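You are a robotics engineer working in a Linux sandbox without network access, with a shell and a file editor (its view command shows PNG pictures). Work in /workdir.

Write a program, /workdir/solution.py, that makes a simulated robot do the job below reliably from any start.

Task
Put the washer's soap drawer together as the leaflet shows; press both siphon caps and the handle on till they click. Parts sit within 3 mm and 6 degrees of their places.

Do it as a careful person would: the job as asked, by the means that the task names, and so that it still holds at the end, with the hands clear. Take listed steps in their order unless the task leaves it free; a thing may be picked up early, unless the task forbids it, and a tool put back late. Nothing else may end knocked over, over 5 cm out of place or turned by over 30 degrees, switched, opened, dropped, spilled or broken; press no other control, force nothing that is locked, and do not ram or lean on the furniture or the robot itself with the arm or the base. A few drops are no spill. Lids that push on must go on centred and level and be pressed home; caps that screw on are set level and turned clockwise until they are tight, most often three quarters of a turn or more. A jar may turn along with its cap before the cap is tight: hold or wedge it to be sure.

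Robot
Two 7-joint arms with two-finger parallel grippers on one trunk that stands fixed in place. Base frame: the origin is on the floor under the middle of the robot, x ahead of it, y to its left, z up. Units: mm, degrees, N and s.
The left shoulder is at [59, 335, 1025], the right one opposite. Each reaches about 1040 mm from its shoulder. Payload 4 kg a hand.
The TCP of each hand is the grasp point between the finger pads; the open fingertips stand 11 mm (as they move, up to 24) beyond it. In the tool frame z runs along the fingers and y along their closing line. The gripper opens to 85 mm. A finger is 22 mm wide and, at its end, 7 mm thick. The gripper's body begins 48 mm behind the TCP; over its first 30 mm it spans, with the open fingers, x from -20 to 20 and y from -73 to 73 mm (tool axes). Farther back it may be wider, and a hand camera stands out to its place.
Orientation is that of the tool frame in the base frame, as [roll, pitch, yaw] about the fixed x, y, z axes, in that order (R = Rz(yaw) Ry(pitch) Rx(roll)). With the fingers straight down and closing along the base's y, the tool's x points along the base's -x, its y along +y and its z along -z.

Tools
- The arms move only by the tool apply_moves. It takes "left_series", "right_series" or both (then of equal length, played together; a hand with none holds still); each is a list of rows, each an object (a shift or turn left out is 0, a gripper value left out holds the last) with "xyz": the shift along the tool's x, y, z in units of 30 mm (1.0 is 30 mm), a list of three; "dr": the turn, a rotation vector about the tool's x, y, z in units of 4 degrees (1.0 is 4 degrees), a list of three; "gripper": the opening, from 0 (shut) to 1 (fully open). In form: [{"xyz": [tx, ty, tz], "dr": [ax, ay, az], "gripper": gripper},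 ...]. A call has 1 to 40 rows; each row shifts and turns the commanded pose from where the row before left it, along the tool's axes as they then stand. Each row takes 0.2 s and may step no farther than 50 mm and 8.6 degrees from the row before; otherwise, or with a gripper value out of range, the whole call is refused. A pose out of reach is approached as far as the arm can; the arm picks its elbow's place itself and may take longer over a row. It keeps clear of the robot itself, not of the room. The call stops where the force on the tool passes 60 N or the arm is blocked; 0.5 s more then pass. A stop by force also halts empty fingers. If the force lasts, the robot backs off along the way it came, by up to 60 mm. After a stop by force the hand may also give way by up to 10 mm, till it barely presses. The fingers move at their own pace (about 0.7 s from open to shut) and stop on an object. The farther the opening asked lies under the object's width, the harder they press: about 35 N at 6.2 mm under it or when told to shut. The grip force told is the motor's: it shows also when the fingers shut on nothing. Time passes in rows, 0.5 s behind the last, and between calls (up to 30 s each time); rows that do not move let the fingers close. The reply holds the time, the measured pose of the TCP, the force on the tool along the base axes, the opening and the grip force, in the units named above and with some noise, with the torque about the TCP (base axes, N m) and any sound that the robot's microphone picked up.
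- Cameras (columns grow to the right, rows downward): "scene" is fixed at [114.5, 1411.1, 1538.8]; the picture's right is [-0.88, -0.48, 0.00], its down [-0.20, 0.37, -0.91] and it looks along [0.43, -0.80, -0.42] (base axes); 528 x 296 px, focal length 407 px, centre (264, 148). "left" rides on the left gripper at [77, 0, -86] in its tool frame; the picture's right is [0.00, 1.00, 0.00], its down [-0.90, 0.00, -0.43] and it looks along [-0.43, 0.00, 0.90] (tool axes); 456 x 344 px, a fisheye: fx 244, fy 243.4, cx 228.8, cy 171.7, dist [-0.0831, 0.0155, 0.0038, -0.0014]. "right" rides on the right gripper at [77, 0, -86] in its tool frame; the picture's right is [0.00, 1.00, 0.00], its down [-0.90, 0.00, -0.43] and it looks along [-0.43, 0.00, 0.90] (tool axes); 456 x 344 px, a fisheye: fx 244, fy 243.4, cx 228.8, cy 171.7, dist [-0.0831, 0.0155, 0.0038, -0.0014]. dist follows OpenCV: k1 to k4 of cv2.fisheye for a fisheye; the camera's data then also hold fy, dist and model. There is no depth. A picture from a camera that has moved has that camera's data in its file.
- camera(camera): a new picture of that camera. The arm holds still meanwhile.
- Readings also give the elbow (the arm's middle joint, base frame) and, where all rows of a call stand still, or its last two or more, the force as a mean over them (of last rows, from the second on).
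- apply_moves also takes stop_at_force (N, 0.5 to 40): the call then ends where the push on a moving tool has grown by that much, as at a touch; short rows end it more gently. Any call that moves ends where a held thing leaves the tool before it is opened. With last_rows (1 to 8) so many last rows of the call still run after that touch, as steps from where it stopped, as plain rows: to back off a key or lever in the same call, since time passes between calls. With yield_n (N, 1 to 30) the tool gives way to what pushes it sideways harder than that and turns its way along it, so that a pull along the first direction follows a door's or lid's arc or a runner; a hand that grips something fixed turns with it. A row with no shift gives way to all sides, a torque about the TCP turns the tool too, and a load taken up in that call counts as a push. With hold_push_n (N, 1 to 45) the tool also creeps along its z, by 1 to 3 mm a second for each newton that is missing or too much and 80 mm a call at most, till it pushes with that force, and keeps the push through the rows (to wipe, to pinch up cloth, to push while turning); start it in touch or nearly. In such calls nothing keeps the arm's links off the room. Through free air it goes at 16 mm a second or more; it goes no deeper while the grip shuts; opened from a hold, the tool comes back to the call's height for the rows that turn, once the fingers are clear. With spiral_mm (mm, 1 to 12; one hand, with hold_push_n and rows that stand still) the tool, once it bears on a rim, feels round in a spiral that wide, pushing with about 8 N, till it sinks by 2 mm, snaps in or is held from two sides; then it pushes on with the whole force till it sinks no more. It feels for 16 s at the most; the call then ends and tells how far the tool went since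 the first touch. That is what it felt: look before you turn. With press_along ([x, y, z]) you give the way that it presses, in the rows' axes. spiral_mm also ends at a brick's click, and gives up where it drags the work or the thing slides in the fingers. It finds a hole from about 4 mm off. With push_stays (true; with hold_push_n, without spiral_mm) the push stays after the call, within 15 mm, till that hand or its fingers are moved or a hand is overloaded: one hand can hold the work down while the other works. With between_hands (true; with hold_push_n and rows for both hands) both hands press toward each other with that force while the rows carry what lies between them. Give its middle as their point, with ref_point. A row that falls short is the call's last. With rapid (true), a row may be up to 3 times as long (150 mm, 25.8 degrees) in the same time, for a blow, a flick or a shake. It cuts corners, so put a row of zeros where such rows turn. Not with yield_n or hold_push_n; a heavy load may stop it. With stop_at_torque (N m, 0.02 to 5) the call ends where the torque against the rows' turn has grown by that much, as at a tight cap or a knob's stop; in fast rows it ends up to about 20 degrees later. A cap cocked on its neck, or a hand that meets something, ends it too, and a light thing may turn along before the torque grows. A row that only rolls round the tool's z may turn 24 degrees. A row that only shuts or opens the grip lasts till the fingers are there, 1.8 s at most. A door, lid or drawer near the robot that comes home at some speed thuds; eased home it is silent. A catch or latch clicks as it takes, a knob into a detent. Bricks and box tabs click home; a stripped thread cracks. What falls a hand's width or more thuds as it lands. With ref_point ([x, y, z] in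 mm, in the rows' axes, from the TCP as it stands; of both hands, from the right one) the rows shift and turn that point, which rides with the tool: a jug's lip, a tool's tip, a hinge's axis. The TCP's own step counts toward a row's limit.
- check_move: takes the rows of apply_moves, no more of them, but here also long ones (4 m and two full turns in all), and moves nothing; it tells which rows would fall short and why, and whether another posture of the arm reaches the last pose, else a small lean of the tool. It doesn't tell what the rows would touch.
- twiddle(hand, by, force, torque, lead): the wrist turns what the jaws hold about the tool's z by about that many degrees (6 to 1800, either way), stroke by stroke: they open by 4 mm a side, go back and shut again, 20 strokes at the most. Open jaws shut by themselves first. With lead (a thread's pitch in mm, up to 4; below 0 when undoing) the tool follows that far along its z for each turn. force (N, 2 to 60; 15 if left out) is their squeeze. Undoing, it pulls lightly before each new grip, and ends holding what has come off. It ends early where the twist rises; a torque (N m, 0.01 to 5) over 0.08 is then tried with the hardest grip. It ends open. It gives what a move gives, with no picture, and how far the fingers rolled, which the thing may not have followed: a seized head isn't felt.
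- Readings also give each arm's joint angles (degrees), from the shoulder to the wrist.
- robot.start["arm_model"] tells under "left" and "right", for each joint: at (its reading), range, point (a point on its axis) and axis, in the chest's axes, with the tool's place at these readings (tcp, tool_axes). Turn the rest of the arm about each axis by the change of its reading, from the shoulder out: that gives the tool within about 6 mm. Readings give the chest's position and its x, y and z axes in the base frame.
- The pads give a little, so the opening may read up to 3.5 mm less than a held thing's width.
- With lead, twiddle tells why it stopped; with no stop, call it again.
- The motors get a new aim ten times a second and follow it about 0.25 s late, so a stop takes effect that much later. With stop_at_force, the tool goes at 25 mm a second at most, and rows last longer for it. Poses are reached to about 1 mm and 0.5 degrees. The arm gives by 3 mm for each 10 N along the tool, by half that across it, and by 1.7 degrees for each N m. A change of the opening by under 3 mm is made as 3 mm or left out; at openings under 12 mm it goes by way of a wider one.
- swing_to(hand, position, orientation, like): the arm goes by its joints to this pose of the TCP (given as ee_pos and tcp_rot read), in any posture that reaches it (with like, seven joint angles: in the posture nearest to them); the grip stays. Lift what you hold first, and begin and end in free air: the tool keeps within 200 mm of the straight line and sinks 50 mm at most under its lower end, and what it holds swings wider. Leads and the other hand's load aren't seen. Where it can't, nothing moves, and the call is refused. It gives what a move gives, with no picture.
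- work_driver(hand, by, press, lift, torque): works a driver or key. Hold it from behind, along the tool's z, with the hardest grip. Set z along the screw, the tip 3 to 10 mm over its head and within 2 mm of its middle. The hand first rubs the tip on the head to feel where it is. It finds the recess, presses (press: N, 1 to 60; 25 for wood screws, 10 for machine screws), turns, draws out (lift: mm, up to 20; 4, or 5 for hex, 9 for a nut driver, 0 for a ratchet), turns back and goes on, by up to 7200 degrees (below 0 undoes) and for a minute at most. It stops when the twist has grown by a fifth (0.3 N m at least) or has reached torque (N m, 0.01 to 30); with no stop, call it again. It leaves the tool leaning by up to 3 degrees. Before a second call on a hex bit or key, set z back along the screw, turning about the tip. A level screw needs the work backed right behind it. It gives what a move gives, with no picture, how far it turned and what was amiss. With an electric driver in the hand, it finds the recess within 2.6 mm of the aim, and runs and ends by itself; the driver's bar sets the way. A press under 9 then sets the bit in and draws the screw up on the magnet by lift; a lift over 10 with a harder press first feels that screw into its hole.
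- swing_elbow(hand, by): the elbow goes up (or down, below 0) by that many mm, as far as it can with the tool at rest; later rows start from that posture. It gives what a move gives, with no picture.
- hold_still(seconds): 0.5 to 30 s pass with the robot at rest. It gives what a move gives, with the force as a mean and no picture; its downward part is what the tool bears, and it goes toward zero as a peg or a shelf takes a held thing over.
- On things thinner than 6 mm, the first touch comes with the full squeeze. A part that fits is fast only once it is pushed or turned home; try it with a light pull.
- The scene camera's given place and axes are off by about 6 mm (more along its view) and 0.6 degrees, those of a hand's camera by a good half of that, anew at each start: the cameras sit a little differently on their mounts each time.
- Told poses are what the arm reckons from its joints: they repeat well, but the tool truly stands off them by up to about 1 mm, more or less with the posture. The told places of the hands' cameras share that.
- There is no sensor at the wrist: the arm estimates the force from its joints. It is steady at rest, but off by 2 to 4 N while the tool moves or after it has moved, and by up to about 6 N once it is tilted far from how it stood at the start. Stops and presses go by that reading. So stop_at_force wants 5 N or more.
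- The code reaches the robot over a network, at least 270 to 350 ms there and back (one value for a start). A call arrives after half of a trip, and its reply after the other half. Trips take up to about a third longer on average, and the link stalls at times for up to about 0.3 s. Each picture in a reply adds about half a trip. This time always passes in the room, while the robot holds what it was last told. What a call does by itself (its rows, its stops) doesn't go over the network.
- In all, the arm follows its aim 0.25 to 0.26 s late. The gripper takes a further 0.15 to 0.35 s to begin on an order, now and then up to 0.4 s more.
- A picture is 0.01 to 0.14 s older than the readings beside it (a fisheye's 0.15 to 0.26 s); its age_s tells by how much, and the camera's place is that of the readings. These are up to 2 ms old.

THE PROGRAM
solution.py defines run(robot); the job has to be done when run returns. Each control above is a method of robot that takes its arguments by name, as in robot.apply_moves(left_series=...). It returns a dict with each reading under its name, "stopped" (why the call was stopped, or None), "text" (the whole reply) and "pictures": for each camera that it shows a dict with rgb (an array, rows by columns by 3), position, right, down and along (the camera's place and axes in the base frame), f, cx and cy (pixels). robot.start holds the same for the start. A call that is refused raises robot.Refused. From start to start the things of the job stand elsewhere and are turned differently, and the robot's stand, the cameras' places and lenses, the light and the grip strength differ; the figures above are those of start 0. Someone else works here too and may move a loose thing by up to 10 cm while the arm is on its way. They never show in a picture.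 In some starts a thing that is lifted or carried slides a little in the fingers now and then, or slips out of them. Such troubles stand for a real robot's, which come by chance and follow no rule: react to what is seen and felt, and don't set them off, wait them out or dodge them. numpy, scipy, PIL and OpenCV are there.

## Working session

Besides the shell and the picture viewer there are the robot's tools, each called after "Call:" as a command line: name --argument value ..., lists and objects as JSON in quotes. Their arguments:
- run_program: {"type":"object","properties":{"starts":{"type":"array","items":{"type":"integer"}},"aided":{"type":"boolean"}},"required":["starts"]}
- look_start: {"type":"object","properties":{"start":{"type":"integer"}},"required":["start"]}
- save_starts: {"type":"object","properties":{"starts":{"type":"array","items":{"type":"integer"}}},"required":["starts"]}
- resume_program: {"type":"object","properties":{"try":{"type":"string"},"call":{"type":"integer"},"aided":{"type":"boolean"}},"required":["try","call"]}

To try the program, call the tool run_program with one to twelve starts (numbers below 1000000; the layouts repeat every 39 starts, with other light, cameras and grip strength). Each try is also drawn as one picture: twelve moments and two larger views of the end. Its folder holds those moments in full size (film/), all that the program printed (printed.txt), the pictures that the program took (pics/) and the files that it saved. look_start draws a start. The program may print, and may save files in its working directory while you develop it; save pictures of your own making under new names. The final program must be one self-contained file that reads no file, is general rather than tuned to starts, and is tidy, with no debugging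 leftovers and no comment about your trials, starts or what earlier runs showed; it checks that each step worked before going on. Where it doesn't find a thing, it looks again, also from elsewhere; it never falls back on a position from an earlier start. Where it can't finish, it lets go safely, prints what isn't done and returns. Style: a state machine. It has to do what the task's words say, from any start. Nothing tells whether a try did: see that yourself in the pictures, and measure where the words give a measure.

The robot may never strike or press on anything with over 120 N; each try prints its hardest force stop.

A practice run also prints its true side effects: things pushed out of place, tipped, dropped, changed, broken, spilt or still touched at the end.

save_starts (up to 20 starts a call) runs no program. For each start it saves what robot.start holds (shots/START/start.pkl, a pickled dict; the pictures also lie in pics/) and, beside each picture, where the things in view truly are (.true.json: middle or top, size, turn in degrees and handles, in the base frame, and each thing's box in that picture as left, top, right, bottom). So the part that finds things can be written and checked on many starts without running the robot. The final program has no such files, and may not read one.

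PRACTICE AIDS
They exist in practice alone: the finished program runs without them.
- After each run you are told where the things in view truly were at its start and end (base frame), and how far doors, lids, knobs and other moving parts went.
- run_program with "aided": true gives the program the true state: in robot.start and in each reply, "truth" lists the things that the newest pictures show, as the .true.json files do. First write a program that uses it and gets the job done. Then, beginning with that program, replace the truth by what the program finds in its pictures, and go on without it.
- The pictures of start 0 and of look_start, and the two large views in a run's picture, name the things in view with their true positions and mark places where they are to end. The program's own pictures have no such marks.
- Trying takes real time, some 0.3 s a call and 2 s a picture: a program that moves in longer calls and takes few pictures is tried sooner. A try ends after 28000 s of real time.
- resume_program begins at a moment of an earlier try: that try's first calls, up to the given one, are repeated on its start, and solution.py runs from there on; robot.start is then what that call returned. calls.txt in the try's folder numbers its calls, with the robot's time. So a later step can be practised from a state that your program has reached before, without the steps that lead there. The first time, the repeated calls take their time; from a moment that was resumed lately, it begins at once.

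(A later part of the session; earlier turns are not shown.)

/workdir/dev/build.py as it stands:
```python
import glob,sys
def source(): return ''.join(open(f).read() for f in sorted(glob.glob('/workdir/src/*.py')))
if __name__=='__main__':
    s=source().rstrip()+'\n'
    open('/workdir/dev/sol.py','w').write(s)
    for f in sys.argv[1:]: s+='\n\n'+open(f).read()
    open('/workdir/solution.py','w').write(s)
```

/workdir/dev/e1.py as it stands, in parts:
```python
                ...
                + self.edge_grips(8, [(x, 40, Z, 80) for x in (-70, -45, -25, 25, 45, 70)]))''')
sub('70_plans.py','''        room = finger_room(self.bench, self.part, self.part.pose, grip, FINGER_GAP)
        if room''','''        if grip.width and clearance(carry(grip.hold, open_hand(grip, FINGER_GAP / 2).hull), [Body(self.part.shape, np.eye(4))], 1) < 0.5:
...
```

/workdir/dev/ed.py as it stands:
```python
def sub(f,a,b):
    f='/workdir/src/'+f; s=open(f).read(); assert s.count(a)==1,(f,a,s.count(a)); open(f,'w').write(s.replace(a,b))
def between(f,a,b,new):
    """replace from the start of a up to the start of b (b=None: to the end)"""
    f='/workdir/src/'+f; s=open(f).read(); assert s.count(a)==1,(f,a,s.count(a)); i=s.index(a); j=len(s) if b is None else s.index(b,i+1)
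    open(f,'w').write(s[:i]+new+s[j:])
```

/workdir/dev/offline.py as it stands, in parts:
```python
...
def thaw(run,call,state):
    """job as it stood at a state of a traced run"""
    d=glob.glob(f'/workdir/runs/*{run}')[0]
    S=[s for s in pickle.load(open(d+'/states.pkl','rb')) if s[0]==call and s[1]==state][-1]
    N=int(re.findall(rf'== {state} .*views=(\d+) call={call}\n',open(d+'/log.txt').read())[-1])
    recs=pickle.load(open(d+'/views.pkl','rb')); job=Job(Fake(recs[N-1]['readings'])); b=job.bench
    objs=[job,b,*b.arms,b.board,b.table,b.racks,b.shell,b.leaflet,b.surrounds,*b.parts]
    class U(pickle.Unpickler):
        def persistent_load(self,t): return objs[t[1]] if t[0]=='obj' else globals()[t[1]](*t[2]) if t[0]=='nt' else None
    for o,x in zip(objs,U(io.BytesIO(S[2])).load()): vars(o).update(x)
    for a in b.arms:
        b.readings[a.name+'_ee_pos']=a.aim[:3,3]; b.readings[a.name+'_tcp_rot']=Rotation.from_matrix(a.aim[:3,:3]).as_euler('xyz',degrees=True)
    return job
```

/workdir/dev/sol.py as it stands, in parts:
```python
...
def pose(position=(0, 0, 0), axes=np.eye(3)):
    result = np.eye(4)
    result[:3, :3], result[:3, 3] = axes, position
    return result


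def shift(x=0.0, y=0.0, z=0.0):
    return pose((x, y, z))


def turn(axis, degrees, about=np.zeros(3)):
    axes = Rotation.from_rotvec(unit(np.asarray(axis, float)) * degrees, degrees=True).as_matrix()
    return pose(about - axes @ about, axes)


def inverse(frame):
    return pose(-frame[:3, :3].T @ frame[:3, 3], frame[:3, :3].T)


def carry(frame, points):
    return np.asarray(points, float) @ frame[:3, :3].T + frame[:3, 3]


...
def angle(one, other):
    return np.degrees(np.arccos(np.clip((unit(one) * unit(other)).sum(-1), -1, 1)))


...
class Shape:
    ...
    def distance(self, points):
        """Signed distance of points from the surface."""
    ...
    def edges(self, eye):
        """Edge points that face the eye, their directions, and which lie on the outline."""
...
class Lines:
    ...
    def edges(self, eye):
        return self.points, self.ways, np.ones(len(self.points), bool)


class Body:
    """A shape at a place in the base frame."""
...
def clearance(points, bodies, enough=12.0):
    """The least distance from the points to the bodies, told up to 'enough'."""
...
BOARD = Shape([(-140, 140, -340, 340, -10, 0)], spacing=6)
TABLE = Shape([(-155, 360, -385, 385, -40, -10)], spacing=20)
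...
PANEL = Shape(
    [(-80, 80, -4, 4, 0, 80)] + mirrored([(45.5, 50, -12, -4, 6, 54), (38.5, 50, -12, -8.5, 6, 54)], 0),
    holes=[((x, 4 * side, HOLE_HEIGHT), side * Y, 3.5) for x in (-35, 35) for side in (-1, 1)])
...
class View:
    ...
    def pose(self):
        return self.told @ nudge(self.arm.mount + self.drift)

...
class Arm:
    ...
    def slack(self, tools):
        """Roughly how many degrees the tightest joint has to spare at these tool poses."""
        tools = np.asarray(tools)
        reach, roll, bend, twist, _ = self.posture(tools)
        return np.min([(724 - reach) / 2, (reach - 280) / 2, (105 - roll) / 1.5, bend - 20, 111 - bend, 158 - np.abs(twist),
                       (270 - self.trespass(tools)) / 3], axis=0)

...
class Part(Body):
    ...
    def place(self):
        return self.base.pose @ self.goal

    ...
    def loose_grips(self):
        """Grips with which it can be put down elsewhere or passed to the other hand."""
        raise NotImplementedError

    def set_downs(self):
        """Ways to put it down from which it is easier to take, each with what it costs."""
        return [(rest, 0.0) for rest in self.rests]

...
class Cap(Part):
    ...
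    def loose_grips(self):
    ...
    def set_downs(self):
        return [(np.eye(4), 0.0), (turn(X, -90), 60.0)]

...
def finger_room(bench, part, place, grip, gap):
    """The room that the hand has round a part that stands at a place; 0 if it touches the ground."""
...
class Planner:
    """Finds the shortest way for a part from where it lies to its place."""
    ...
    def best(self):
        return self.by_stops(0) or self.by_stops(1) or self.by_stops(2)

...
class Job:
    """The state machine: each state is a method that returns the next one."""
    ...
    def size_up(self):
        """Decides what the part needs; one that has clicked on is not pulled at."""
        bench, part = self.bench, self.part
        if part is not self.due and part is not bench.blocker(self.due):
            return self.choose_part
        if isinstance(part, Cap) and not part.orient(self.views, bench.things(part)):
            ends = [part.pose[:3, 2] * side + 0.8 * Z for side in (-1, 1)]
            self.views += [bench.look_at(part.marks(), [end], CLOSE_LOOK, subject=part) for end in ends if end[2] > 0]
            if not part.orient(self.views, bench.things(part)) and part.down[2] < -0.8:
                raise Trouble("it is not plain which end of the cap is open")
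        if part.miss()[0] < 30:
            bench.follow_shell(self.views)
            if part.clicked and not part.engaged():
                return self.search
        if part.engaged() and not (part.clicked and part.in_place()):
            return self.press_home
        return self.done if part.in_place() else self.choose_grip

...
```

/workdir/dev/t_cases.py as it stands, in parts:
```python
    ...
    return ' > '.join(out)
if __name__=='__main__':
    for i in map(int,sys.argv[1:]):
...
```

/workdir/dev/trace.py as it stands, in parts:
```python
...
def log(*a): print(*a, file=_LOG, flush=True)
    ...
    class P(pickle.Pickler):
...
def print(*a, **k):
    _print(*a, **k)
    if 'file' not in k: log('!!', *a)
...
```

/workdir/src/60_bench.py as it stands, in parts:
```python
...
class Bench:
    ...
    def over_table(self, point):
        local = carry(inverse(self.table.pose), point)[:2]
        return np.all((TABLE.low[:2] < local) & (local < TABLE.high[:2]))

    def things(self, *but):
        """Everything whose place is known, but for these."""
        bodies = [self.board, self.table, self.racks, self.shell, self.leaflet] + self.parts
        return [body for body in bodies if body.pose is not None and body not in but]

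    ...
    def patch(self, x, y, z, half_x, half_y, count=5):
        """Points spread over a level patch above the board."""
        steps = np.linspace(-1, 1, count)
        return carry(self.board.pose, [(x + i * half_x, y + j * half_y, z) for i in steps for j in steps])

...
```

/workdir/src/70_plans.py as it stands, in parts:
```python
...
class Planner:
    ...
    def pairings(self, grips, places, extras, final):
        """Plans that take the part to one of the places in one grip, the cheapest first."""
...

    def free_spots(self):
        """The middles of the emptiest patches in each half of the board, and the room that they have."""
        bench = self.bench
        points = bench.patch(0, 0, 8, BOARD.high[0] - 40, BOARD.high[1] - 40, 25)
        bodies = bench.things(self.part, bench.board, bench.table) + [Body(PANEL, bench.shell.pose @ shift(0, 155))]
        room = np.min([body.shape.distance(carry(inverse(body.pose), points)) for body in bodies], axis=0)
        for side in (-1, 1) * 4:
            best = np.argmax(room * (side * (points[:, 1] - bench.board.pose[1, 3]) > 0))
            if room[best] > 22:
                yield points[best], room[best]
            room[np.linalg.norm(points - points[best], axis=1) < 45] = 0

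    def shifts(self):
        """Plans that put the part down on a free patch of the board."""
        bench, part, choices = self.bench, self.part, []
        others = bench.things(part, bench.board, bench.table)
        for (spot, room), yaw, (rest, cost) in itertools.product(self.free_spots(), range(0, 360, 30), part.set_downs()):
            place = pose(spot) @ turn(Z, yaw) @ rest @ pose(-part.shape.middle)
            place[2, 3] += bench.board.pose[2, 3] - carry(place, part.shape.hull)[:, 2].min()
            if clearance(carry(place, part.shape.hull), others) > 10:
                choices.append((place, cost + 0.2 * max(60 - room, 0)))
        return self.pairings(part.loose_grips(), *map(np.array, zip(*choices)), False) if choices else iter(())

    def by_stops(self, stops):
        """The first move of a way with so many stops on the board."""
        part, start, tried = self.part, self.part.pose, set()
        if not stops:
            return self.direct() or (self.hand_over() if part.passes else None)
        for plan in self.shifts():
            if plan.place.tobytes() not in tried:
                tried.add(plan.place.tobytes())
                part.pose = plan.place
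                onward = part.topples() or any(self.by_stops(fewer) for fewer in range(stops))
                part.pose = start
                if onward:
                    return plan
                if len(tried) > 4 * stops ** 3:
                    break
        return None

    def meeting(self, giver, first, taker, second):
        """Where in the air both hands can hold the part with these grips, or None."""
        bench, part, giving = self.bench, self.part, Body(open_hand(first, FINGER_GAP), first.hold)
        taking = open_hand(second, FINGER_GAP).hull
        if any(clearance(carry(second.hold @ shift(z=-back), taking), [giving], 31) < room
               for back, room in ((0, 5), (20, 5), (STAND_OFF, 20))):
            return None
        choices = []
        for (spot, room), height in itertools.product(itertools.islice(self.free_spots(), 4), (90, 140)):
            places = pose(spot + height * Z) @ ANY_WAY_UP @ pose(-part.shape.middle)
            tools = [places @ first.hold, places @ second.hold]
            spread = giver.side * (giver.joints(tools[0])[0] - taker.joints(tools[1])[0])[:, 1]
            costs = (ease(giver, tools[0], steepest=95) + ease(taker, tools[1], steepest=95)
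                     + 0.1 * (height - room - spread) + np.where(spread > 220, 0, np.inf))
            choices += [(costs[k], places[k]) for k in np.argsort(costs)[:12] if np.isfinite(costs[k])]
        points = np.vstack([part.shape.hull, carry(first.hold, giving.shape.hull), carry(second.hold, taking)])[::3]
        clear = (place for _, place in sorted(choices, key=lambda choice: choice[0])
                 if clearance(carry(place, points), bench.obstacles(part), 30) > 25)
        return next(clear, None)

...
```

```bash
cd /workdir/dev; cat > t_caps.py <<'EOF'
from offline import *
from multiprocessing import Pool
def cases():
    for d in sorted(glob.glob('/workdir/runs/04[235]_*')):
        L=open(d+'/log.txt').read(); first=True
        for m in re.finditer(r'== (choose_grip|done) \[siphon cap\].*call=(\d+)',L):
            if m[1]=='done': first=True
            elif first: first=False; yield d.split('/')[-1],int(m[2])
def edge(b,P):
    q=carry(inverse(b.board.pose),P)[...,:2]; return np.minimum(q-TABLE.low[:2],TABLE.high[:2]-q).min(-1)
def one(c):
    job=thaw(c[0],c[1],'choose_grip'); b,p=job.bench,job.part; b.unrest=0; out=[]; t0=time.time(); n=L=R=0; sl=[];rm=[]
    for k in range(4):
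        pl=Planner(b,p).best()
        if pl is None: out.append('NONE'); n=9; break
        a=p.middle; t=p.pose@pl.grip.hold; u=pl.place@pl.grip.hold; r=min(finger_room(b,p,p.pose,pl.grip,pl.gap),8 if pl.final else finger_room(b,p,pl.place,pl.grip,5)); p.pose=pl.place; n+=1
        ln=np.linalg.norm(p.middle-a); L+=ln; R+=np.mean(np.exp(-edge(b,np.linspace(a,p.middle,20))/45)); sl.append(pl.arm.slack([t,u]).min()); rm.append(r)
        out.append(f"{pl.arm.name[0]}{carry(inverse(b.board.pose),a)[:2].round().astype(int).tolist()} {angle(t[:3,2],-Z):.0f}/{angle(u[:3,2],-Z):.0f} s{sl[-1]:.0f}")
        if pl.final: break
    return c,n,L,R,min(sl,default=0),min(rm,default=0),time.time()-t0,out
if __name__=='__main__':
    C=list(cases())
    with Pool(2) as P: A=P.map(one,C)
    if len(sys.argv)>1:
        for a in A[:int(sys.argv[1])]: print(a[0][0][9:],*a[-1])
    M=np.array([a[1:-1] for a in A]); print(len(A),'moves',np.bincount(M[:,0].astype(int)),'length %.0f risk %.3f slack %.1f room %.1f cpu %.1f'%tuple(M[:,1:].mean(0)),'slack<8:',(M[:,3]<8).sum(),'room<2.6:',(M[:,4]<2.6).sum())
EOF
export OMP_NUM_THREADS=1 OPENBLAS_NUM_THREADS=1; time python3 t_caps.py 24
```

```text
41 r[-130, -372] 30/60 s3 r[-100, -300] 0/0 s20
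41 r[-68, -239] 12/12 s23 l[-100, -250] 40/52 s8 r[-100, -250] 0/0 s20
43 l[-51, -41] 0/0 s23 r[-100, -250] 46/45 s18 l[33, 250] 0/0 s24
43 l[-60, -364] 30/60 s12 r[-100, -250] 10/10 s25
45 r[-109, -327] 39/52 s23 l[-100, -250] 0/0 s28
45 r[1, -360] 33/60 s19 l[-58, 275] 10/10 s23
47 r[-37, -331] 40/52 s13 l[-100, -250] 10/10 s26
47 r[20, -257] 0/0 s21 l[-100, -250] 32/60 s12 l[-58, 100] 0/0 s23
49 r[-122, -365] 29/60 s7 r[-100, -250] 10/10 s19
49 l[-141, -69] 1/0 s21 r[-58, 50] 30/60 s10 r[-100, -300] 10/10 s19
50 l[-135, -287] 46/45 s26 l[-67, 125] 0/0 s18
50 r[5, -333] 38/52 s16 r[-100, -250] 10/10 s23
51 l[-48, 116] 40/52 s11 r[-100, -300] 10/10 s20
51 l[-52, -250] 19/19 s21 r[-100, 175] 32/60 s22 r[-100, -300] 10/10 s20
52 r[-130, -333] 38/52 s6 r[-100, -250] 10/10 s25
52 NONE
53 r[-82, -374] 39/52 s29 l[-17, 250] 10/10 s25
53 r[34, -239] 15/15 s23 r[-100, 175] 30/60 s23 r[-100, -300] 10/10 s20
54 r[-45, -363] 36/60 s16 r[-100, -300] 10/10 s27
54 l[-135, -172] 39/52 s25 r[-100, -300] 0/0 s20
55 r[83, -250] 2/0 s17 l[-100, -200] 30/60 s10 r[-100, -250] 10/10 s33
55 r[118, -369] 0/0 s17 l[-100, -200] 30/60 s10 r[-100, -250] 10/10 s33
56 r[-45, -120] 12/12 s4 r[-100, -250] 30/60 s7 r[-100, -300] 10/10 s28
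56 r[4, -356] 25/52 s24 r[-100, -300] 10/10 s25
71 moves [ 0  0 43 26  0  0  0  0  0  2] length 592 risk 0.409 slack 14.2 room 6.8 cpu 11.7 slack<8: 15 room<2.6: 7
real	7m20.031s
user	13m42.967s
sys	0m3.067s
```

```bash
cd /workdir/dev; grep -n "over_table" ../src/*; ./lg 043_start52 "== find \[" 170 | grep "plan\|!!\|== shove\|spot siphon" | head -14; grep -l "== shove" ../runs/04[235]_*/log.txt
```

```text
../src/60_bench.py:89:    def over_table(self, point):
../src/60_bench.py:447:        if not evidence or not self.bench.over_table(part.middle):
../runs/042_start41/log.txt
../runs/042_start45/log.txt
../runs/042_start47/log.txt
../runs/042_start49/log.txt
../runs/042_start51/log.txt
../runs/042_start52/log.txt
../runs/043_start48/log.txt
../runs/045_start86/log.txt
../runs/045_start91/log.txtls: cannot access '/workdir/runs/*043_start52': No such file or directory
sed: can't read /log.txt: No such file or directory
```

```bash
cd /workdir/dev; for r in 042_start52 045_start86 045_start91; do echo "-- $r"; ./lg $r "== find \[" 150 | grep "plan\|!!\|== shove\|spot siphon" | head -12; done
```

```text
-- 042_start52
  spot siphon cap True [-130, -332.6, 10.9] [-0, 1, -0.02] [0.89] [-0.1, -0.1, -0.1] [12, 13]
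  plan right shift w 22.0 tilts [38, 52] slack [6, 26] room [8, 8] to [-100, -250, -0]
  spot siphon cap True [-99.9, -249.6, 18.9] [0.01, -0, -1] [0.83] [0.1, 0.8, -0.1] [15, 16]
  plan right final w 22.0 tilts [10, 10] slack [23, 38] room [8, 6.8] to [21, 30, 6]
!! check: the siphon cap is not seen in its place
  spot siphon cap True [20.9, 29.5, 24.5] [0.01, 0, -1] [0.77] [-0, -0, -0.5] [24, 25]
  spot siphon cap True [-42.6, -85.7, 10.8] [-0, 1, 0.02] [0.72] [0.5, -0.3, -0.2] [26, 27]
  plan right shift w 0 tilts [0, 0] slack [23, 18] room [8, 8] to [-53, -182, 10]
== shove [siphon cap] t=368 cpu=89 views=30 call=150
  spot siphon cap False [-42.2, -165.3, 11.3]  [0.09] [-7.2, -6.8, 0.3] [30, 31]
  spot siphon cap True [-35.2, -158.1, 10.9] [-0, 1, -0.02] [0.12, 0.76, 0.76, 0.75, 0.75, 0.84, 0.84] [-0.2, 0.4, -0.1] [30, 31, 32, 33]
  plan right shift w 22.0 tilts [12, 12] slack [22, 25] room [8, 8] to [-100, -231, 11]
-- 045_start86
  spot siphon cap True [21.2, -258.7, 10.9] [-0.24, 0.97, 0.02] [0.82] [-0.2, 1.1, -0.5] [12, 13]
  plan right shift w 22.0 tilts [1, 0] slack [35, 21] room [8, 8] to [-84, -240, 11]
  spot siphon cap True [-104.5, -246.9, 10.8] [0, 1, -0.01] [0.9] [-1, -0.1, -0.6] [15, 16]
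  plan left shift w 22.0 tilts [32, 60] slack [14, 19] room [8, 8] to [-58, 100, -0]
  spot siphon cap True [-57.3, 100.1, 18.9] [0, 0, -1] [0.86] [0.5, -0.1, -0.5] [20, 21]
  plan left final w 22.0 tilts [0, 0] slack [29, 38] room [8, 6.8] to [21, 30, 6]
  spot siphon cap True [-36.5, -330.9, 11] [-0, 1, 0.01] [0.91] [-0, -0.2, -0.4] [27, 28]
  plan right shift w 22.0 tilts [40, 52] slack [12, 25] room [8, 8] to [-100, -250, 0]
  spot siphon cap True [-100, -248.5, 18.9] [0, -0, -1] [0.94] [-0.5, 0.3, -0.5] [30, 31]
  plan right final w 22.0 tilts [10, 10] slack [22, 30] room [8, 6.8] to [21, -36, 6]
  plan right final w 4 tilts [20, 20] slack [19, 24] room [8, 8] to [55, -20, 5]
  plan right final w 4 tilts [10, 10] slack [34, 29] room [8, 8] to [22, -0, 5]
-- 045_start91
  spot siphon cap True [-129.4, -332.1, 10.8] [0, 1, 0.03] [0.79] [0.5, 0.1, -0.1] [12, 13]
  plan right shift w 22.0 tilts [38, 52] slack [8, 26] room [8, 8] to [-100, -250, 0]
  spot siphon cap True [-101.1, -250, 18.9] [0, -0.01, -1] [0.92] [-0.2, 0.2, 0] [15, 16]
  plan right final w 22.0 tilts [10, 10] slack [23, 38] room [8, 6.8] to [21, 30, 6]
  spot siphon cap True [-42.5, -84.7, 10.9] [0.1, 1, -0.01] [0.84] [0.4, 0.4, -0] [22, 23]
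  plan right shift w 0 tilts [0, 0] slack [23, 18] room [8, 8] to [-53, -186, 11]
== shove [siphon cap] t=273 cpu=95 views=24 call=104
  spot siphon cap False [-43.1, -171.4, 10.8]  [0] [-18.2, -0.2, -0.2] [24, 25]
  spot siphon cap True [-24.9, -171.1, 11] [-0, 1, 0.01] [0, 0.85, 0.85, 0.85, 0.85, 0.76, 0.77] [0, 0, 0.1] [24, 25, 26, 27]
  plan right shift w 22.0 tilts [1, 0] slack [18, 36] room [7.6, 8] to [-83, 115, 11]
  spot siphon cap True [-64.9, 123.6, 10.8] [0, 1, -0.01] [0.82] [0.2, 0.7, -0.1] [32, 33]
  plan left shift w 22.0 tilts [31, 60] slack [39, 12] room [8, 8] to [-100, -300, 0]
```

```bash
cd /workdir/dev && cp -r ../src /tmp/src_045 && cat > /tmp/e2.py <<'EOF'
import sys; sys.path.insert(0,'/workdir/dev')
from ed import *
between('60_bench.py','    def over_table(self, point):','    def things(self','''    def inland(self, points):
        """How far points are from the edges of the table; below 0 they are beyond them."""
        local = carry(inverse(self.table.pose), points)[..., :2]
        return np.minimum(local - TABLE.low[:2], TABLE.high[:2] - local).min(-1)

''')
sub('60_bench.py','not self.bench.over_table(part.middle)','self.bench.inland(part.middle) < 0')
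between('70_plans.py','    def free_spots(self):','    def by_stops(self','''    def free_spots(self):
        """The best patches in each half of the board to put the part on, and what they cost: they
        are empty, near at hand and, for a part that can roll, well away from the table's edges."""
        bench, part = self.bench, self.part
        points = bench.patch(0, 0, 8, BOARD.high[0] - 40, BOARD.high[1] - 40, 25)
        bodies = bench.things(part, bench.board, bench.table) + [Body(PANEL, bench.shell.pose @ shift(0, 155))]
        room = np.min([body.shape.distance(carry(inverse(body.pose), points)) for body in bodies], axis=0)
        costs = np.where(room > 22, 0.4 * np.maximum(60 - room, 0) - 0.02 * room, np.inf)
        if part.shape.round:
            costs += 0.6 * np.maximum(95 - bench.inland(points), 0) + 0.02 * np.linalg.norm(points - part.middle, axis=1)
        for side in (-1, 1) * 4:
            half = np.where(side * (points[:, 1] - bench.board.pose[1, 3]) > 0, costs, np.inf)
            best = half.argmin()
            if np.isfinite(half[best]):
                yield points[best], half[best]
            costs[np.linalg.norm(points - points[best], axis=1) < 45] = np.inf

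    def shifts(self):
        """Plans that put the part down on a free patch of the board."""
        bench, part, choices = self.bench, self.part, []
        others = bench.things(part, bench.board, bench.table)
        for (spot, price), yaw, (rest, cost) in itertools.product(self.free_spots(), range(0, 360, 30), part.set_downs()):
            place = pose(spot) @ turn(Z, yaw) @ rest @ pose(-part.shape.middle)
            place[2, 3] += bench.board.pose[2, 3] - carry(place, part.shape.hull)[:, 2].min()
            if clearance(carry(place, part.shape.hull), others) > 10:
                choices.append((place, cost + price))
        return self.pairings(part.loose_grips(), *map(np.array, zip(*choices)), False) if choices else iter(())

''')
sub('70_plans.py','for (spot, room), height in','for (spot, price), height in')
sub('70_plans.py','+ 0.1 * (height - room - spread) +','+ 0.25 * price + 0.1 * (height - spread) +')
EOF
python3 /tmp/e2.py; export OMP_NUM_THREADS=1 OPENBLAS_NUM_THREADS=1; time python3 t_caps.py 24
```

```text
Still running in the background as job /tmp/bash_jobs.1000/f3089e1f7c79 (pid 13733).
```

```bash
sleep 60; cat /tmp/bash_jobs.1000/f3089e1f7c79/stdout /tmp/bash_jobs.1000/f3089e1f7c79/stderr; ps aux | grep t_caps | head -4
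```

```text
41 r[-130, -372] 53/38 s7 r[-58, -150] 0/0 s25
41 r[-68, -239] 12/12 s23 l[-58, -250] 32/60 s10 r[-58, 100] 0/0 s39
43 r[-51, -41] 0/0 s26 l[-58, 100] 53/38 s20 l[-58, 100] 10/10 s32
43 l[-60, -364] 30/60 s10 r[-58, -250] 10/10 s29
45 r[-109, -327] 39/52 s21 l[-58, -250] 0/0 s28
45 r[1, -360] 33/60 s19 l[-58, 275] 10/10 s23
47 r[-37, -331] 40/52 s13 r[-58, -250] 10/10 s22
47 r[20, -257] 0/0 s31 l[-58, -150] 45/45 s14 l[-58, 100] 0/0 s23
49 r[-122, -365] 37/60 s20 r[-58, -250] 10/10 s20
49 l[-141, -69] 1/0 s25 l[-58, -150] 32/60 s9 r[-58, -250] 10/10 s20
50 l[-135, -287] 46/45 s26 l[-58, 100] 0/0 s20
50 r[5, -333] 40/52 s12 r[-58, -250] 10/10 s22
51 l[-48, 116] 40/52 s7 l[-58, 150] 10/10 s25
51 l[-52, -250] 19/19 s21 r[-50, 250] 38/52 s12 l[-50, 250] 10/10 s21
52 r[-130, -333] 55/38 s20 r[-58, -150] 10/10 s32
52 NONE
53 r[-82, -374] 39/52 s12 r[-58, 175] 0/0 s26
53 r[34, -239] 15/15 s22 r[-58, -250] 52/38 s12 r[-58, -150] 10/10 s25
54 r[-45, -363] 6/0 s24 l[-58, -150] 32/60 s0 r[-58, -250] 10/10 s27
54 l[-135, -172] 39/52 s25 l[-33, 250] 10/10 s25
55 r[83, -250] 2/0 s23 r[-58, -150] 30/60 s3 r[-58, -250] 10/10 s25
55 r[118, -369] 0/0 s23 r[-58, -150] 30/60 s3 r[-58, -250] 0/0 s21
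56 r[-45, -120] 0/0 s18 r[-58, -250] 52/38 s18 r[-58, -150] 0/0 s21
56 r[4, -356] 25/52 s14 l[-25, 250] 10/10 s24
71 moves [ 0  0 39 30  0  0  0  0  0  2] length 524 risk 0.252 slack 12.7 room 6.1 cpu 26.2 slack<8: 18 room<2.6: 4

real	16m15.540s
user	30m45.622s
sys	0m3.061s
agent    13865  0.0  0.0   4320  2668 ?        S    16:15   0:00 grep t_caps
```

```bash
cd /workdir/dev; cat x_stop.py; cat > x_caps.py <<'EOF'


# ---- practice only: stop after the caps
_choose = Job.choose_part
def choose_part(job):
    return job.finish if not isinstance(job.due, Cap) else _choose(job)
Job.choose_part = choose_part
EOF
python3 build.py trace.py x_caps.py
```

```text
_done = Job.done
def done(self):
    _done(self); return self.finish
Job.done = done
```

Call:
run_program --starts '[119,121,125,127,129,130,131,132,133,134,136,138]' --aided true

```text
start 119: the program ran to its end; ended at 692 s after 263 calls; force stops 0; side effects: none; picture: runs/046_start119/film.png
truly, at the start (base frame, mm): long divider middle [528.0, -70.0, 785.0], turned -90.0 degrees; short divider middle [713.0, -260.0, 784.0], turned -90.0 degrees; gel flap middle [713.0, -340.0, 784.0], turned -90.0 degrees; sieve middle [613.0, -260.0, 784.0], turned -90.0 degrees; short divider middle [613.0, -340.0, 784.0], turned -90.0 degrees; softener cover middle [533.0, 176.0, 763.0], turned -90.0 degrees; front panel middle [678.0, 250.0, 790.0], turned 180.0 degrees; siphon cap middle [560.0, -289.0, 761.0], turned -13.0 degrees; siphon cap middle [498.0, -422.0, 751.0], turned -52.0 degrees; drawer handle middle [729.0, 304.0, 753.0], turned -13.0 degrees; soap drawer shell middle [683.0, -66.0, 778.0], turned -90.0 degrees; soap drawer job board middle [628.0, -50.0, 752.0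], turned -90.0 degrees
truly, at the end (base frame, mm): long divider middle [528.0, -70.0, 785.0], turned -90.0 degrees; short divider middle [713.0, -260.0, 784.0], turned -90.0 degrees; gel flap middle [713.0, -340.0, 784.0], turned -90.0 degrees; sieve middle [613.0, -260.0, 784.0], turned -90.0 degrees; short divider middle [613.0, -340.0, 784.0], turned -90.0 degrees; softener cover middle [533.0, 176.0, 763.0], turned -90.0 degrees; front panel middle [678.0, 250.0, 790.0], turned 180.0 degrees; siphon cap middle [650.0, -85.0, 775.0], turned -15.0 degrees; siphon cap middle [650.0, -20.0, 775.0], turned 26.0 degrees; drawer handle middle [729.0, 304.0, 753.0], turned -13.0 degrees
Not done: long divider, short divider, short divider, sieve, gel flap, softener cover, front panel, handle

start 121: the program ran to its end; ended at 585 s after 220 calls; force stops 0; side effects: none; picture: runs/046_start121/film.png
truly, at the start (base frame, mm): long divider middle [428.0, 30.0, 785.0], turned -90.0 degrees; short divider middle [613.0, -160.0, 784.0], turned -90.0 degrees; gel flap middle [613.0, -240.0, 784.0], turned -90.0 degrees; sieve middle [513.0, -160.0, 784.0], turned -90.0 degrees; short divider middle [513.0, -240.0, 784.0], turned -90.0 degrees; softener cover middle [433.0, 276.0, 763.0], turned -90.0 degrees; front panel middle [578.0, 350.0, 790.0], turned 180.0 degrees; siphon cap middle [477.0, 9.0, 761.0], turned 36.0 degrees; siphon cap middle [468.0, -314.0, 751.0], turned -104.0 degrees; drawer handle middle [498.0, 278.0, 758.0], turned -91.0 degrees; soap drawer shell middle [583.0, 34.0, 778.0], turned -90.0 degrees; soap drawer job board middle [528.0, 50.0, 752.0], turned -90.0 degrees; soap drawer leaflet middle [785.0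, 50.0, 873.0], turned -90.0 degrees
truly, at the end (base frame, mm): long divider middle [428.0, 30.0, 785.0], turned -90.0 degrees; short divider middle [613.0, -160.0, 784.0], turned -90.0 degrees; gel flap middle [613.0, -240.0, 784.0], turned -90.0 degrees; sieve middle [513.0, -160.0, 784.0], turned -90.0 degrees; short divider middle [513.0, -240.0, 784.0], turned -90.0 degrees; softener cover middle [433.0, 276.0, 763.0], turned -90.0 degrees; front panel middle [578.0, 350.0, 790.0], turned 180.0 degrees; siphon cap middle [549.0, 79.0, 775.0], turned 102.0 degrees; siphon cap middle [549.0, 14.0, 775.0], turned -2.0 degrees; drawer handle middle [498.0, 278.0, 758.0], turned -91.0 degrees
Not done: long divider, short divider, short divider, sieve, gel flap, softener cover, front panel, handle

start 125: the program ran to its end; ended at 555 s after 211 calls; force stops 0; side effects: none; picture: runs/046_start125/film.png
truly, at the start (base frame, mm): long divider middle [528.0, 30.0, 785.0], turned -90.0 degrees; short divider middle [713.0, -160.0, 784.0], turned -90.0 degrees; gel flap middle [713.0, -240.0, 784.0], turned -90.0 degrees; sieve middle [613.0, -160.0, 784.0], turned -90.0 degrees; short divider middle [613.0, -240.0, 784.0], turned -90.0 degrees; softener cover middle [555.0, 223.0, 763.0], turned 4.0 degrees; front panel middle [678.0, 350.0, 790.0], turned 180.0 degrees; siphon cap middle [591.0, -281.0, 761.0], turned 134.0 degrees; siphon cap middle [649.0, -210.0, 761.0], turned 18.0 degrees; drawer handle middle [588.0, 299.0, 758.0], turned -13.0 degrees; soap drawer job board middle [628.0, 50.0, 752.0], turned -90.0 degrees; soap drawer shell middle [683.0, 34.0, 778.0], turned -90.0 degrees
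truly, at the end (base frame, mm): long divider middle [528.0, 30.0, 785.0], turned -90.0 degrees; short divider middle [713.0, -160.0, 784.0], turned -90.0 degrees; gel flap middle [713.0, -240.0, 784.0], turned -90.0 degrees; sieve middle [613.0, -160.0, 784.0], turned -90.0 degrees; short divider middle [613.0, -240.0, 784.0], turned -90.0 degrees; softener cover middle [555.0, 223.0, 763.0], turned 4.0 degrees; front panel middle [678.0, 350.0, 790.0], turned 180.0 degrees; siphon cap middle [649.0, 18.0, 775.0], turned 161.0 degrees; siphon cap middle [650.0, 83.0, 775.0], turned 157.0 degrees; drawer handle middle [588.0, 299.0, 758.0], turned -13.0 degrees
Not done: long divider, short divider, short divider, sieve, gel flap, softener cover, front panel, handle

start 127: the program ran to its end; ended at 688 s after 242 calls; force stops 0; side effects: none; picture: runs/046_start127/film.png
truly, at the start (base frame, mm): long divider middle [378.0, -70.0, 785.0], turned -90.0 degrees; short divider middle [563.0, -260.0, 784.0], turned -90.0 degrees; gel flap middle [563.0, -340.0, 784.0], turned -90.0 degrees; sieve middle [463.0, -260.0, 784.0], turned -90.0 degrees; short divider middle [463.0, -340.0, 784.0], turned -90.0 degrees; softener cover middle [381.0, 116.0, 763.0], turned -151.0 degrees; front panel middle [528.0, 250.0, 790.0], turned 180.0 degrees; siphon cap middle [339.0, -119.0, 761.0], turned 176.0 degrees; siphon cap middle [356.0, -414.0, 751.0], turned 108.0 degrees; drawer handle middle [373.0, 208.0, 758.0], turned 19.0 degrees; soap drawer job board middle [478.0, -50.0, 752.0], turned -90.0 degrees; soap drawer shell middle [533.0, -66.0, 778.0], turned -90.0 degrees; soap drawer leaflet middle [735.0, -50.0, 873.0], turned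 -90.0 degrees
truly, at the end (base frame, mm): long divider middle [378.0, -70.0, 785.0], turned -90.0 degrees; short divider middle [563.0, -260.0, 784.0], turned -90.0 degrees; gel flap middle [563.0, -340.0, 784.0], turned -90.0 degrees; sieve middle [463.0, -260.0, 784.0], turned -90.0 degrees; short divider middle [463.0, -340.0, 784.0], turned -90.0 degrees; softener cover middle [381.0, 116.0, 763.0], turned -151.0 degrees; front panel middle [528.0, 250.0, 790.0], turned 180.0 degrees; siphon cap middle [498.0, -20.0, 775.0], turned 81.0 degrees; siphon cap middle [498.0, -85.0, 775.0], turned -162.0 degrees; drawer handle middle [373.0, 208.0, 758.0], turned 19.0 degrees
take: the fingers did not get hold of the siphon cap
Not done: long divider, short divider, short divider, sieve, gel flap, softener cover, front panel, handle

start 129: the program ran to its end; ended at 525 s after 193 calls; force stops 0; side effects: none; picture: runs/046_start129/film.png
truly, at the start (base frame, mm): long divider middle [378.0, 30.0, 785.0], turned -90.0 degrees; short divider middle [563.0, -160.0, 784.0], turned -90.0 degrees; gel flap middle [563.0, -240.0, 784.0], turned -90.0 degrees; sieve middle [463.0, -160.0, 784.0], turned -90.0 degrees; short divider middle [463.0, -240.0, 784.0], turned -90.0 degrees; softener cover middle [371.0, 378.0, 761.0], turned -178.0 degrees; front panel middle [528.0, 350.0, 790.0], turned 180.0 degrees; siphon cap middle [431.0, 165.0, 761.0], turned -85.0 degrees; siphon cap middle [427.0, -200.0, 761.0], turned -119.0 degrees; drawer handle middle [492.0, 271.0, 758.0], turned -139.0 degrees; soap drawer shell middle [533.0, 34.0, 778.0], turned -90.0 degrees; soap drawer job board middle [478.0, 50.0, 752.0], turned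 -90.0 degrees; soap drawer leaflet middle [735.0, 50.0, 873.0], turned -90.0 degrees
truly, at the end (base frame, mm): long divider middle [378.0, 30.0, 785.0], turned -90.0 degrees; short divider middle [563.0, -160.0, 784.0], turned -90.0 degrees; gel flap middle [563.0, -240.0, 784.0], turned -90.0 degrees; sieve middle [463.0, -160.0, 784.0], turned -90.0 degrees; short divider middle [463.0, -240.0, 784.0], turned -90.0 degrees; softener cover middle [371.0, 378.0, 761.0], turned -178.0 degrees; front panel middle [528.0, 350.0, 790.0], turned 180.0 degrees; siphon cap middle [499.0, 15.0, 775.0], turned 61.0 degrees; siphon cap middle [499.0, 80.0, 775.0], turned -15.0 degrees; drawer handle middle [492.0, 271.0, 758.0], turned -139.0 degrees
Not done: long divider, short divider, short divider, sieve, gel flap, softener cover, front panel, handle

start 130: the program ran to its end; ended at 1872 s after 646 calls; force stops 0; side effects: soapdrawer siphon0 on the floor; picture: runs/046_start130/film.png
truly, at the start (base frame, mm): long divider middle [428.0, -20.0, 785.0], turned -90.0 degrees; short divider middle [613.0, -210.0, 784.0], turned -90.0 degrees; gel flap middle [613.0, -290.0, 784.0], turned -90.0 degrees; sieve middle [513.0, -210.0, 784.0], turned -90.0 degrees; short divider middle [513.0, -290.0, 784.0], turned -90.0 degrees; softener cover middle [453.0, 210.0, 763.0], turned -179.0 degrees; front panel middle [578.0, 300.0, 790.0], turned 180.0 degrees; siphon cap middle [398.0, -332.0, 761.0], turned -41.0 degrees; siphon cap middle [485.0, -85.0, 761.0], turned -33.0 degrees; drawer handle middle [588.0, 210.0, 770.0], turned 0.0 degrees; soap drawer job board middle [528.0, 0.0, 752.0], turned -90.0 degrees; soap drawer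 shell middle [583.0, -16.0, 778.0], turned -90.0 degrees; soap drawer leaflet middle [785.0, 0.0, 873.0], turned -90.0 degrees
truly, at the end (base frame, mm): long divider middle [428.0, -20.0, 785.0], turned -90.0 degrees; short divider middle [613.0, -210.0, 784.0], turned -90.0 degrees; gel flap middle [613.0, -290.0, 784.0], turned -90.0 degrees; sieve middle [513.0, -210.0, 784.0], turned -90.0 degrees; short divider middle [513.0, -290.0, 784.0], turned -90.0 degrees; softener cover middle [478.0, 227.0, 763.0], turned -180.0 degrees; front panel middle [578.0, 300.0, 790.0], turned 180.0 degrees; siphon cap middle [-25.0, -735.0, 19.0], turned -3.0 degrees; siphon cap middle [549.0, 30.0, 775.0], turned 110.0 degrees; drawer handle middle [588.0, 210.0, 770.0], turned 0.0 degrees
aim: the siphon cap left the fingers
take: the fingers did not get hold of the siphon cap
take: the fingers did not get hold of the siphon cap
take: the fingers did not get hold of the siphon cap
take: the fingers did not get hold of the siphon cap
take_stock: the siphon cap is nowhere to be seen
take_stock: the siphon cap is nowhere to be seen
take_stock: the siphon cap is nowhere to be seen
take_stock: the siphon cap is nowhere to be seen
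take_stock: the siphon cap is nowhere to be seen
take_stock: the siphon cap is nowhere to be seen
Not done: siphon cap, long divider, short divider, short divider, sieve, gel flap, softener cover, front panel, handle

start 131: the program ran to its end; ended at 487 s after 197 calls; force stops 0; side effects: none; picture: runs/046_start131/film.png
truly, at the start (base frame, mm): long divider middle [378.0, -120.0, 785.0], turned -90.0 degrees; short divider middle [563.0, -310.0, 784.0], turned -90.0 degrees; gel flap middle [563.0, -390.0, 784.0], turned -90.0 degrees; sieve middle [463.0, -310.0, 784.0], turned -90.0 degrees; short divider middle [463.0, -390.0, 784.0], turned -90.0 degrees; softener cover middle [380.0, 172.0, 763.0], turned 165.0 degrees; front panel middle [528.0, 200.0, 790.0], turned 180.0 degrees; siphon cap middle [397.0, -474.0, 751.0], turned 165.0 degrees; siphon cap middle [512.0, -339.0, 761.0], turned -19.0 degrees; drawer handle middle [488.0, 77.0, 758.0], turned -55.0 degrees; soap drawer job board middle [478.0, -100.0, 752.0], turned -90.0 degrees; soap drawer shell middle [533.0, -116.0, 778.0], turned -90.0 degrees; soap drawer leaflet middle [735.0, -100.0, 873.0], turned -90.0 degrees
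truly, at the end (base frame, mm): long divider middle [378.0, -120.0, 785.0], turned -90.0 degrees; short divider middle [563.0, -310.0, 784.0], turned -90.0 degrees; gel flap middle [563.0, -390.0, 784.0], turned -90.0 degrees; sieve middle [463.0, -310.0, 784.0], turned -90.0 degrees; short divider middle [463.0, -390.0, 784.0], turned -90.0 degrees; softener cover middle [380.0, 172.0, 763.0], turned 165.0 degrees; front panel middle [528.0, 200.0, 790.0], turned 180.0 degrees; siphon cap middle [499.0, -69.0, 775.0], turned -150.0 degrees; siphon cap middle [499.0, -134.0, 775.0], turned -100.0 degrees; drawer handle middle [488.0, 77.0, 758.0], turned -55.0 degrees
Not done: long divider, short divider, short divider, sieve, gel flap, softener cover, front panel, handle

start 132: the program ran to its end; ended at 461 s after 181 calls; force stops 0; side effects: none; picture: runs/046_start132/film.png
truly, at the start (base frame, mm): long divider middle [528.0, -20.0, 785.0], turned -90.0 degrees; short divider middle [713.0, -210.0, 784.0], turned -90.0 degrees; gel flap middle [713.0, -290.0, 784.0], turned -90.0 degrees; sieve middle [613.0, -210.0, 784.0], turned -90.0 degrees; short divider middle [613.0, -290.0, 784.0], turned -90.0 degrees; softener cover middle [535.0, 169.0, 763.0], turned -69.0 degrees; front panel middle [678.0, 300.0, 790.0], turned 180.0 degrees; siphon cap middle [582.0, -362.0, 751.0], turned -89.0 degrees; siphon cap middle [493.0, -172.0, 761.0], turned 147.0 degrees; drawer handle middle [552.0, 315.0, 758.0], turned -109.0 degrees; soap drawer job board middle [628.0, 0.0, 752.0], turned -90.0 degrees; soap drawer shell middle [683.0, -16.0, 778.0], turned -90.0 degrees
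truly, at the end (base frame, mm): long divider middle [528.0, -20.0, 785.0], turned -90.0 degrees; short divider middle [713.0, -210.0, 784.0], turned -90.0 degrees; gel flap middle [713.0, -290.0, 784.0], turned -90.0 degrees; sieve middle [613.0, -210.0, 784.0], turned -90.0 degrees; short divider middle [613.0, -290.0, 784.0], turned -90.0 degrees; softener cover middle [535.0, 169.0, 763.0], turned -69.0 degrees; front panel middle [678.0, 300.0, 790.0], turned 180.0 degrees; siphon cap middle [650.0, 29.0, 775.0], turned 147.0 degrees; siphon cap middle [650.0, -36.0, 775.0], turned -89.0 degrees; drawer handle middle [552.0, 315.0, 758.0], turned -109.0 degrees
Not done: long divider, short divider, short divider, sieve, gel flap, softener cover, front panel, handle

start 133: the program ran to its end; ended at 791 s after 282 calls; force stops 0; side effects: none; picture: runs/046_start133/film.png
truly, at the start (base frame, mm): long divider middle [478.0, 30.0, 785.0], turned -90.0 degrees; short divider middle [663.0, -160.0, 784.0], turned -90.0 degrees; gel flap middle [663.0, -240.0, 784.0], turned -90.0 degrees; sieve middle [563.0, -160.0, 784.0], turned -90.0 degrees; short divider middle [563.0, -240.0, 784.0], turned -90.0 degrees; softener cover middle [487.0, 342.0, 763.0], turned 98.0 degrees; front panel middle [628.0, 350.0, 790.0], turned 180.0 degrees; siphon cap middle [695.0, -319.0, 751.0], turned -119.0 degrees; siphon cap middle [660.0, -198.0, 761.0], turned 0.0 degrees; drawer handle middle [524.0, 224.0, 758.0], turned -163.0 degrees; soap drawer job board middle [578.0, 50.0, 752.0], turned -90.0 degrees; soap drawer shell middle [633.0, 34.0, 778.0], turned -90.0 degrees; soap drawer leaflet middle [832.0, 69.0, 873.0], turned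 -90.0 degrees
truly, at the end (base frame, mm): long divider middle [478.0, 30.0, 785.0], turned -90.0 degrees; short divider middle [663.0, -160.0, 784.0], turned -90.0 degrees; gel flap middle [663.0, -240.0, 784.0], turned -90.0 degrees; sieve middle [563.0, -160.0, 784.0], turned -90.0 degrees; short divider middle [563.0, -240.0, 784.0], turned -90.0 degrees; softener cover middle [487.0, 342.0, 763.0], turned 98.0 degrees; front panel middle [628.0, 350.0, 790.0], turned 180.0 degrees; siphon cap middle [599.0, 15.0, 775.0], turned -105.0 degrees; siphon cap middle [599.0, 80.0, 775.0], turned 161.0 degrees; drawer handle middle [524.0, 224.0, 758.0], turned -163.0 degrees
set_down: the siphon cap left the fingers
Not done: long divider, short divider, short divider, sieve, gel flap, softener cover, front panel, handle

start 134: the program ran to its end; ended at 746 s after 275 calls; force stops 0; side effects: none; picture: runs/046_start134/film.png
truly, at the start (base frame, mm): long divider middle [478.0, -70.0, 785.0], turned -90.0 degrees; short divider middle [663.0, -260.0, 784.0], turned -90.0 degrees; gel flap middle [663.0, -340.0, 784.0], turned -90.0 degrees; sieve middle [563.0, -260.0, 784.0], turned -90.0 degrees; short divider middle [563.0, -340.0, 784.0], turned -90.0 degrees; softener cover middle [469.0, 159.0, 763.0], turned -99.0 degrees; front panel middle [628.0, 250.0, 790.0], turned 180.0 degrees; siphon cap middle [582.0, -406.0, 756.0], turned -135.0 degrees; siphon cap middle [532.0, -170.0, 761.0], turned 90.0 degrees; drawer handle middle [598.0, 155.0, 767.0], turned 64.0 degrees; soap drawer shell middle [633.0, -66.0, 778.0], turned -90.0 degrees; soap drawer job board middle [578.0, -50.0, 752.0], turned -90.0 degrees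; soap drawer leaflet middle [838.0, -41.0, 873.0], turned -88.0 degrees
truly, at the end (base frame, mm): long divider middle [478.0, -70.0, 785.0], turned -90.0 degrees; short divider middle [663.0, -260.0, 784.0], turned -90.0 degrees; gel flap middle [663.0, -340.0, 784.0], turned -90.0 degrees; sieve middle [563.0, -260.0, 784.0], turned -90.0 degrees; short divider middle [563.0, -340.0, 784.0], turned -90.0 degrees; softener cover middle [469.0, 159.0, 763.0], turned -99.0 degrees; front panel middle [628.0, 250.0, 790.0], turned 180.0 degrees; siphon cap middle [599.0, -85.0, 775.0], turned 11.0 degrees; siphon cap middle [599.0, -20.0, 775.0], turned 93.0 degrees; drawer handle middle [598.0, 155.0, 767.0], turned 64.0 degrees
reach: the siphon cap is not where it was
Not done: long divider, short divider, short divider, sieve, gel flap, softener cover, front panel, handle

start 136: the program ran to its end; ended at 579 s after 222 calls; force stops 0; side effects: none; picture: runs/046_start136/film.png
truly, at the start (base frame, mm): long divider middle [478.0, -120.0, 785.0], turned -90.0 degrees; short divider middle [663.0, -310.0, 784.0], turned -90.0 degrees; gel flap middle [663.0, -390.0, 784.0], turned -90.0 degrees; sieve middle [563.0, -310.0, 784.0], turned -90.0 degrees; short divider middle [563.0, -390.0, 784.0], turned -90.0 degrees; softener cover middle [516.0, 81.0, 763.0], turned -124.0 degrees; front panel middle [628.0, 200.0, 790.0], turned 180.0 degrees; siphon cap middle [510.0, -473.0, 751.0], turned -134.0 degrees; siphon cap middle [573.0, -466.0, 751.0], turned -149.0 degrees; drawer handle middle [482.0, 202.0, 758.0], turned 115.0 degrees; soap drawer job board middle [578.0, -100.0, 752.0], turned -90.0 degrees;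 soap drawer shell middle [633.0, -116.0, 778.0], turned -90.0 degrees
truly, at the end (base frame, mm): long divider middle [478.0, -120.0, 785.0], turned -90.0 degrees; short divider middle [663.0, -310.0, 784.0], turned -90.0 degrees; gel flap middle [663.0, -390.0, 784.0], turned -90.0 degrees; sieve middle [563.0, -310.0, 784.0], turned -90.0 degrees; short divider middle [563.0, -390.0, 784.0], turned -90.0 degrees; softener cover middle [516.0, 81.0, 763.0], turned -124.0 degrees; front panel middle [628.0, 200.0, 790.0], turned 180.0 degrees; siphon cap middle [599.0, -135.0, 775.0], turned -96.0 degrees; siphon cap middle [599.0, -70.0, 775.0], turned -67.0 degrees; drawer handle middle [482.0, 202.0, 758.0], turned 115.0 degrees
Not done: long divider, short divider, short divider, sieve, gel flap, softener cover, front panel, handle

start 138: the program ran to its end; ended at 639 s after 232 calls; force stops 0; side effects: none; picture: runs/046_start138/film.png
truly, at the start (base frame, mm): long divider middle [428.0, 30.0, 785.0], turned -90.0 degrees; short divider middle [613.0, -160.0, 784.0], turned -90.0 degrees; gel flap middle [613.0, -240.0, 784.0], turned -90.0 degrees; sieve middle [513.0, -160.0, 784.0], turned -90.0 degrees; short divider middle [513.0, -240.0, 784.0], turned -90.0 degrees; softener cover middle [483.0, 271.0, 763.0], turned 109.0 degrees; front panel middle [578.0, 350.0, 790.0], turned 180.0 degrees; siphon cap middle [445.0, -209.0, 761.0], turned -16.0 degrees; siphon cap middle [464.0, -322.0, 751.0], turned 174.0 degrees; drawer handle middle [610.0, 220.0, 758.0], turned -174.0 degrees; soap drawer shell middle [583.0, 34.0, 778.0], turned -90.0 degrees; soap drawer job board middle [528.0, 50.0, 752.0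], turned -90.0 degrees; soap drawer leaflet middle [788.0, 37.0, 873.0], turned -88.0 degrees
truly, at the end (base frame, mm): long divider middle [428.0, 30.0, 785.0], turned -90.0 degrees; short divider middle [613.0, -160.0, 784.0], turned -90.0 degrees; gel flap middle [613.0, -240.0, 784.0], turned -90.0 degrees; sieve middle [513.0, -160.0, 784.0], turned -90.0 degrees; short divider middle [513.0, -240.0, 784.0], turned -90.0 degrees; softener cover middle [483.0, 271.0, 763.0], turned 109.0 degrees; front panel middle [578.0, 350.0, 790.0], turned 180.0 degrees; siphon cap middle [549.0, 14.0, 775.0], turned 46.0 degrees; siphon cap middle [549.0, 79.0, 775.0], turned -1.0 degrees; drawer handle middle [610.0, 220.0, 758.0], turned -174.0 degrees
set_down: the siphon cap left the fingers
Not done: long divider, short divider, short divider, sieve, gel flap, softener cover, front panel, handle
```

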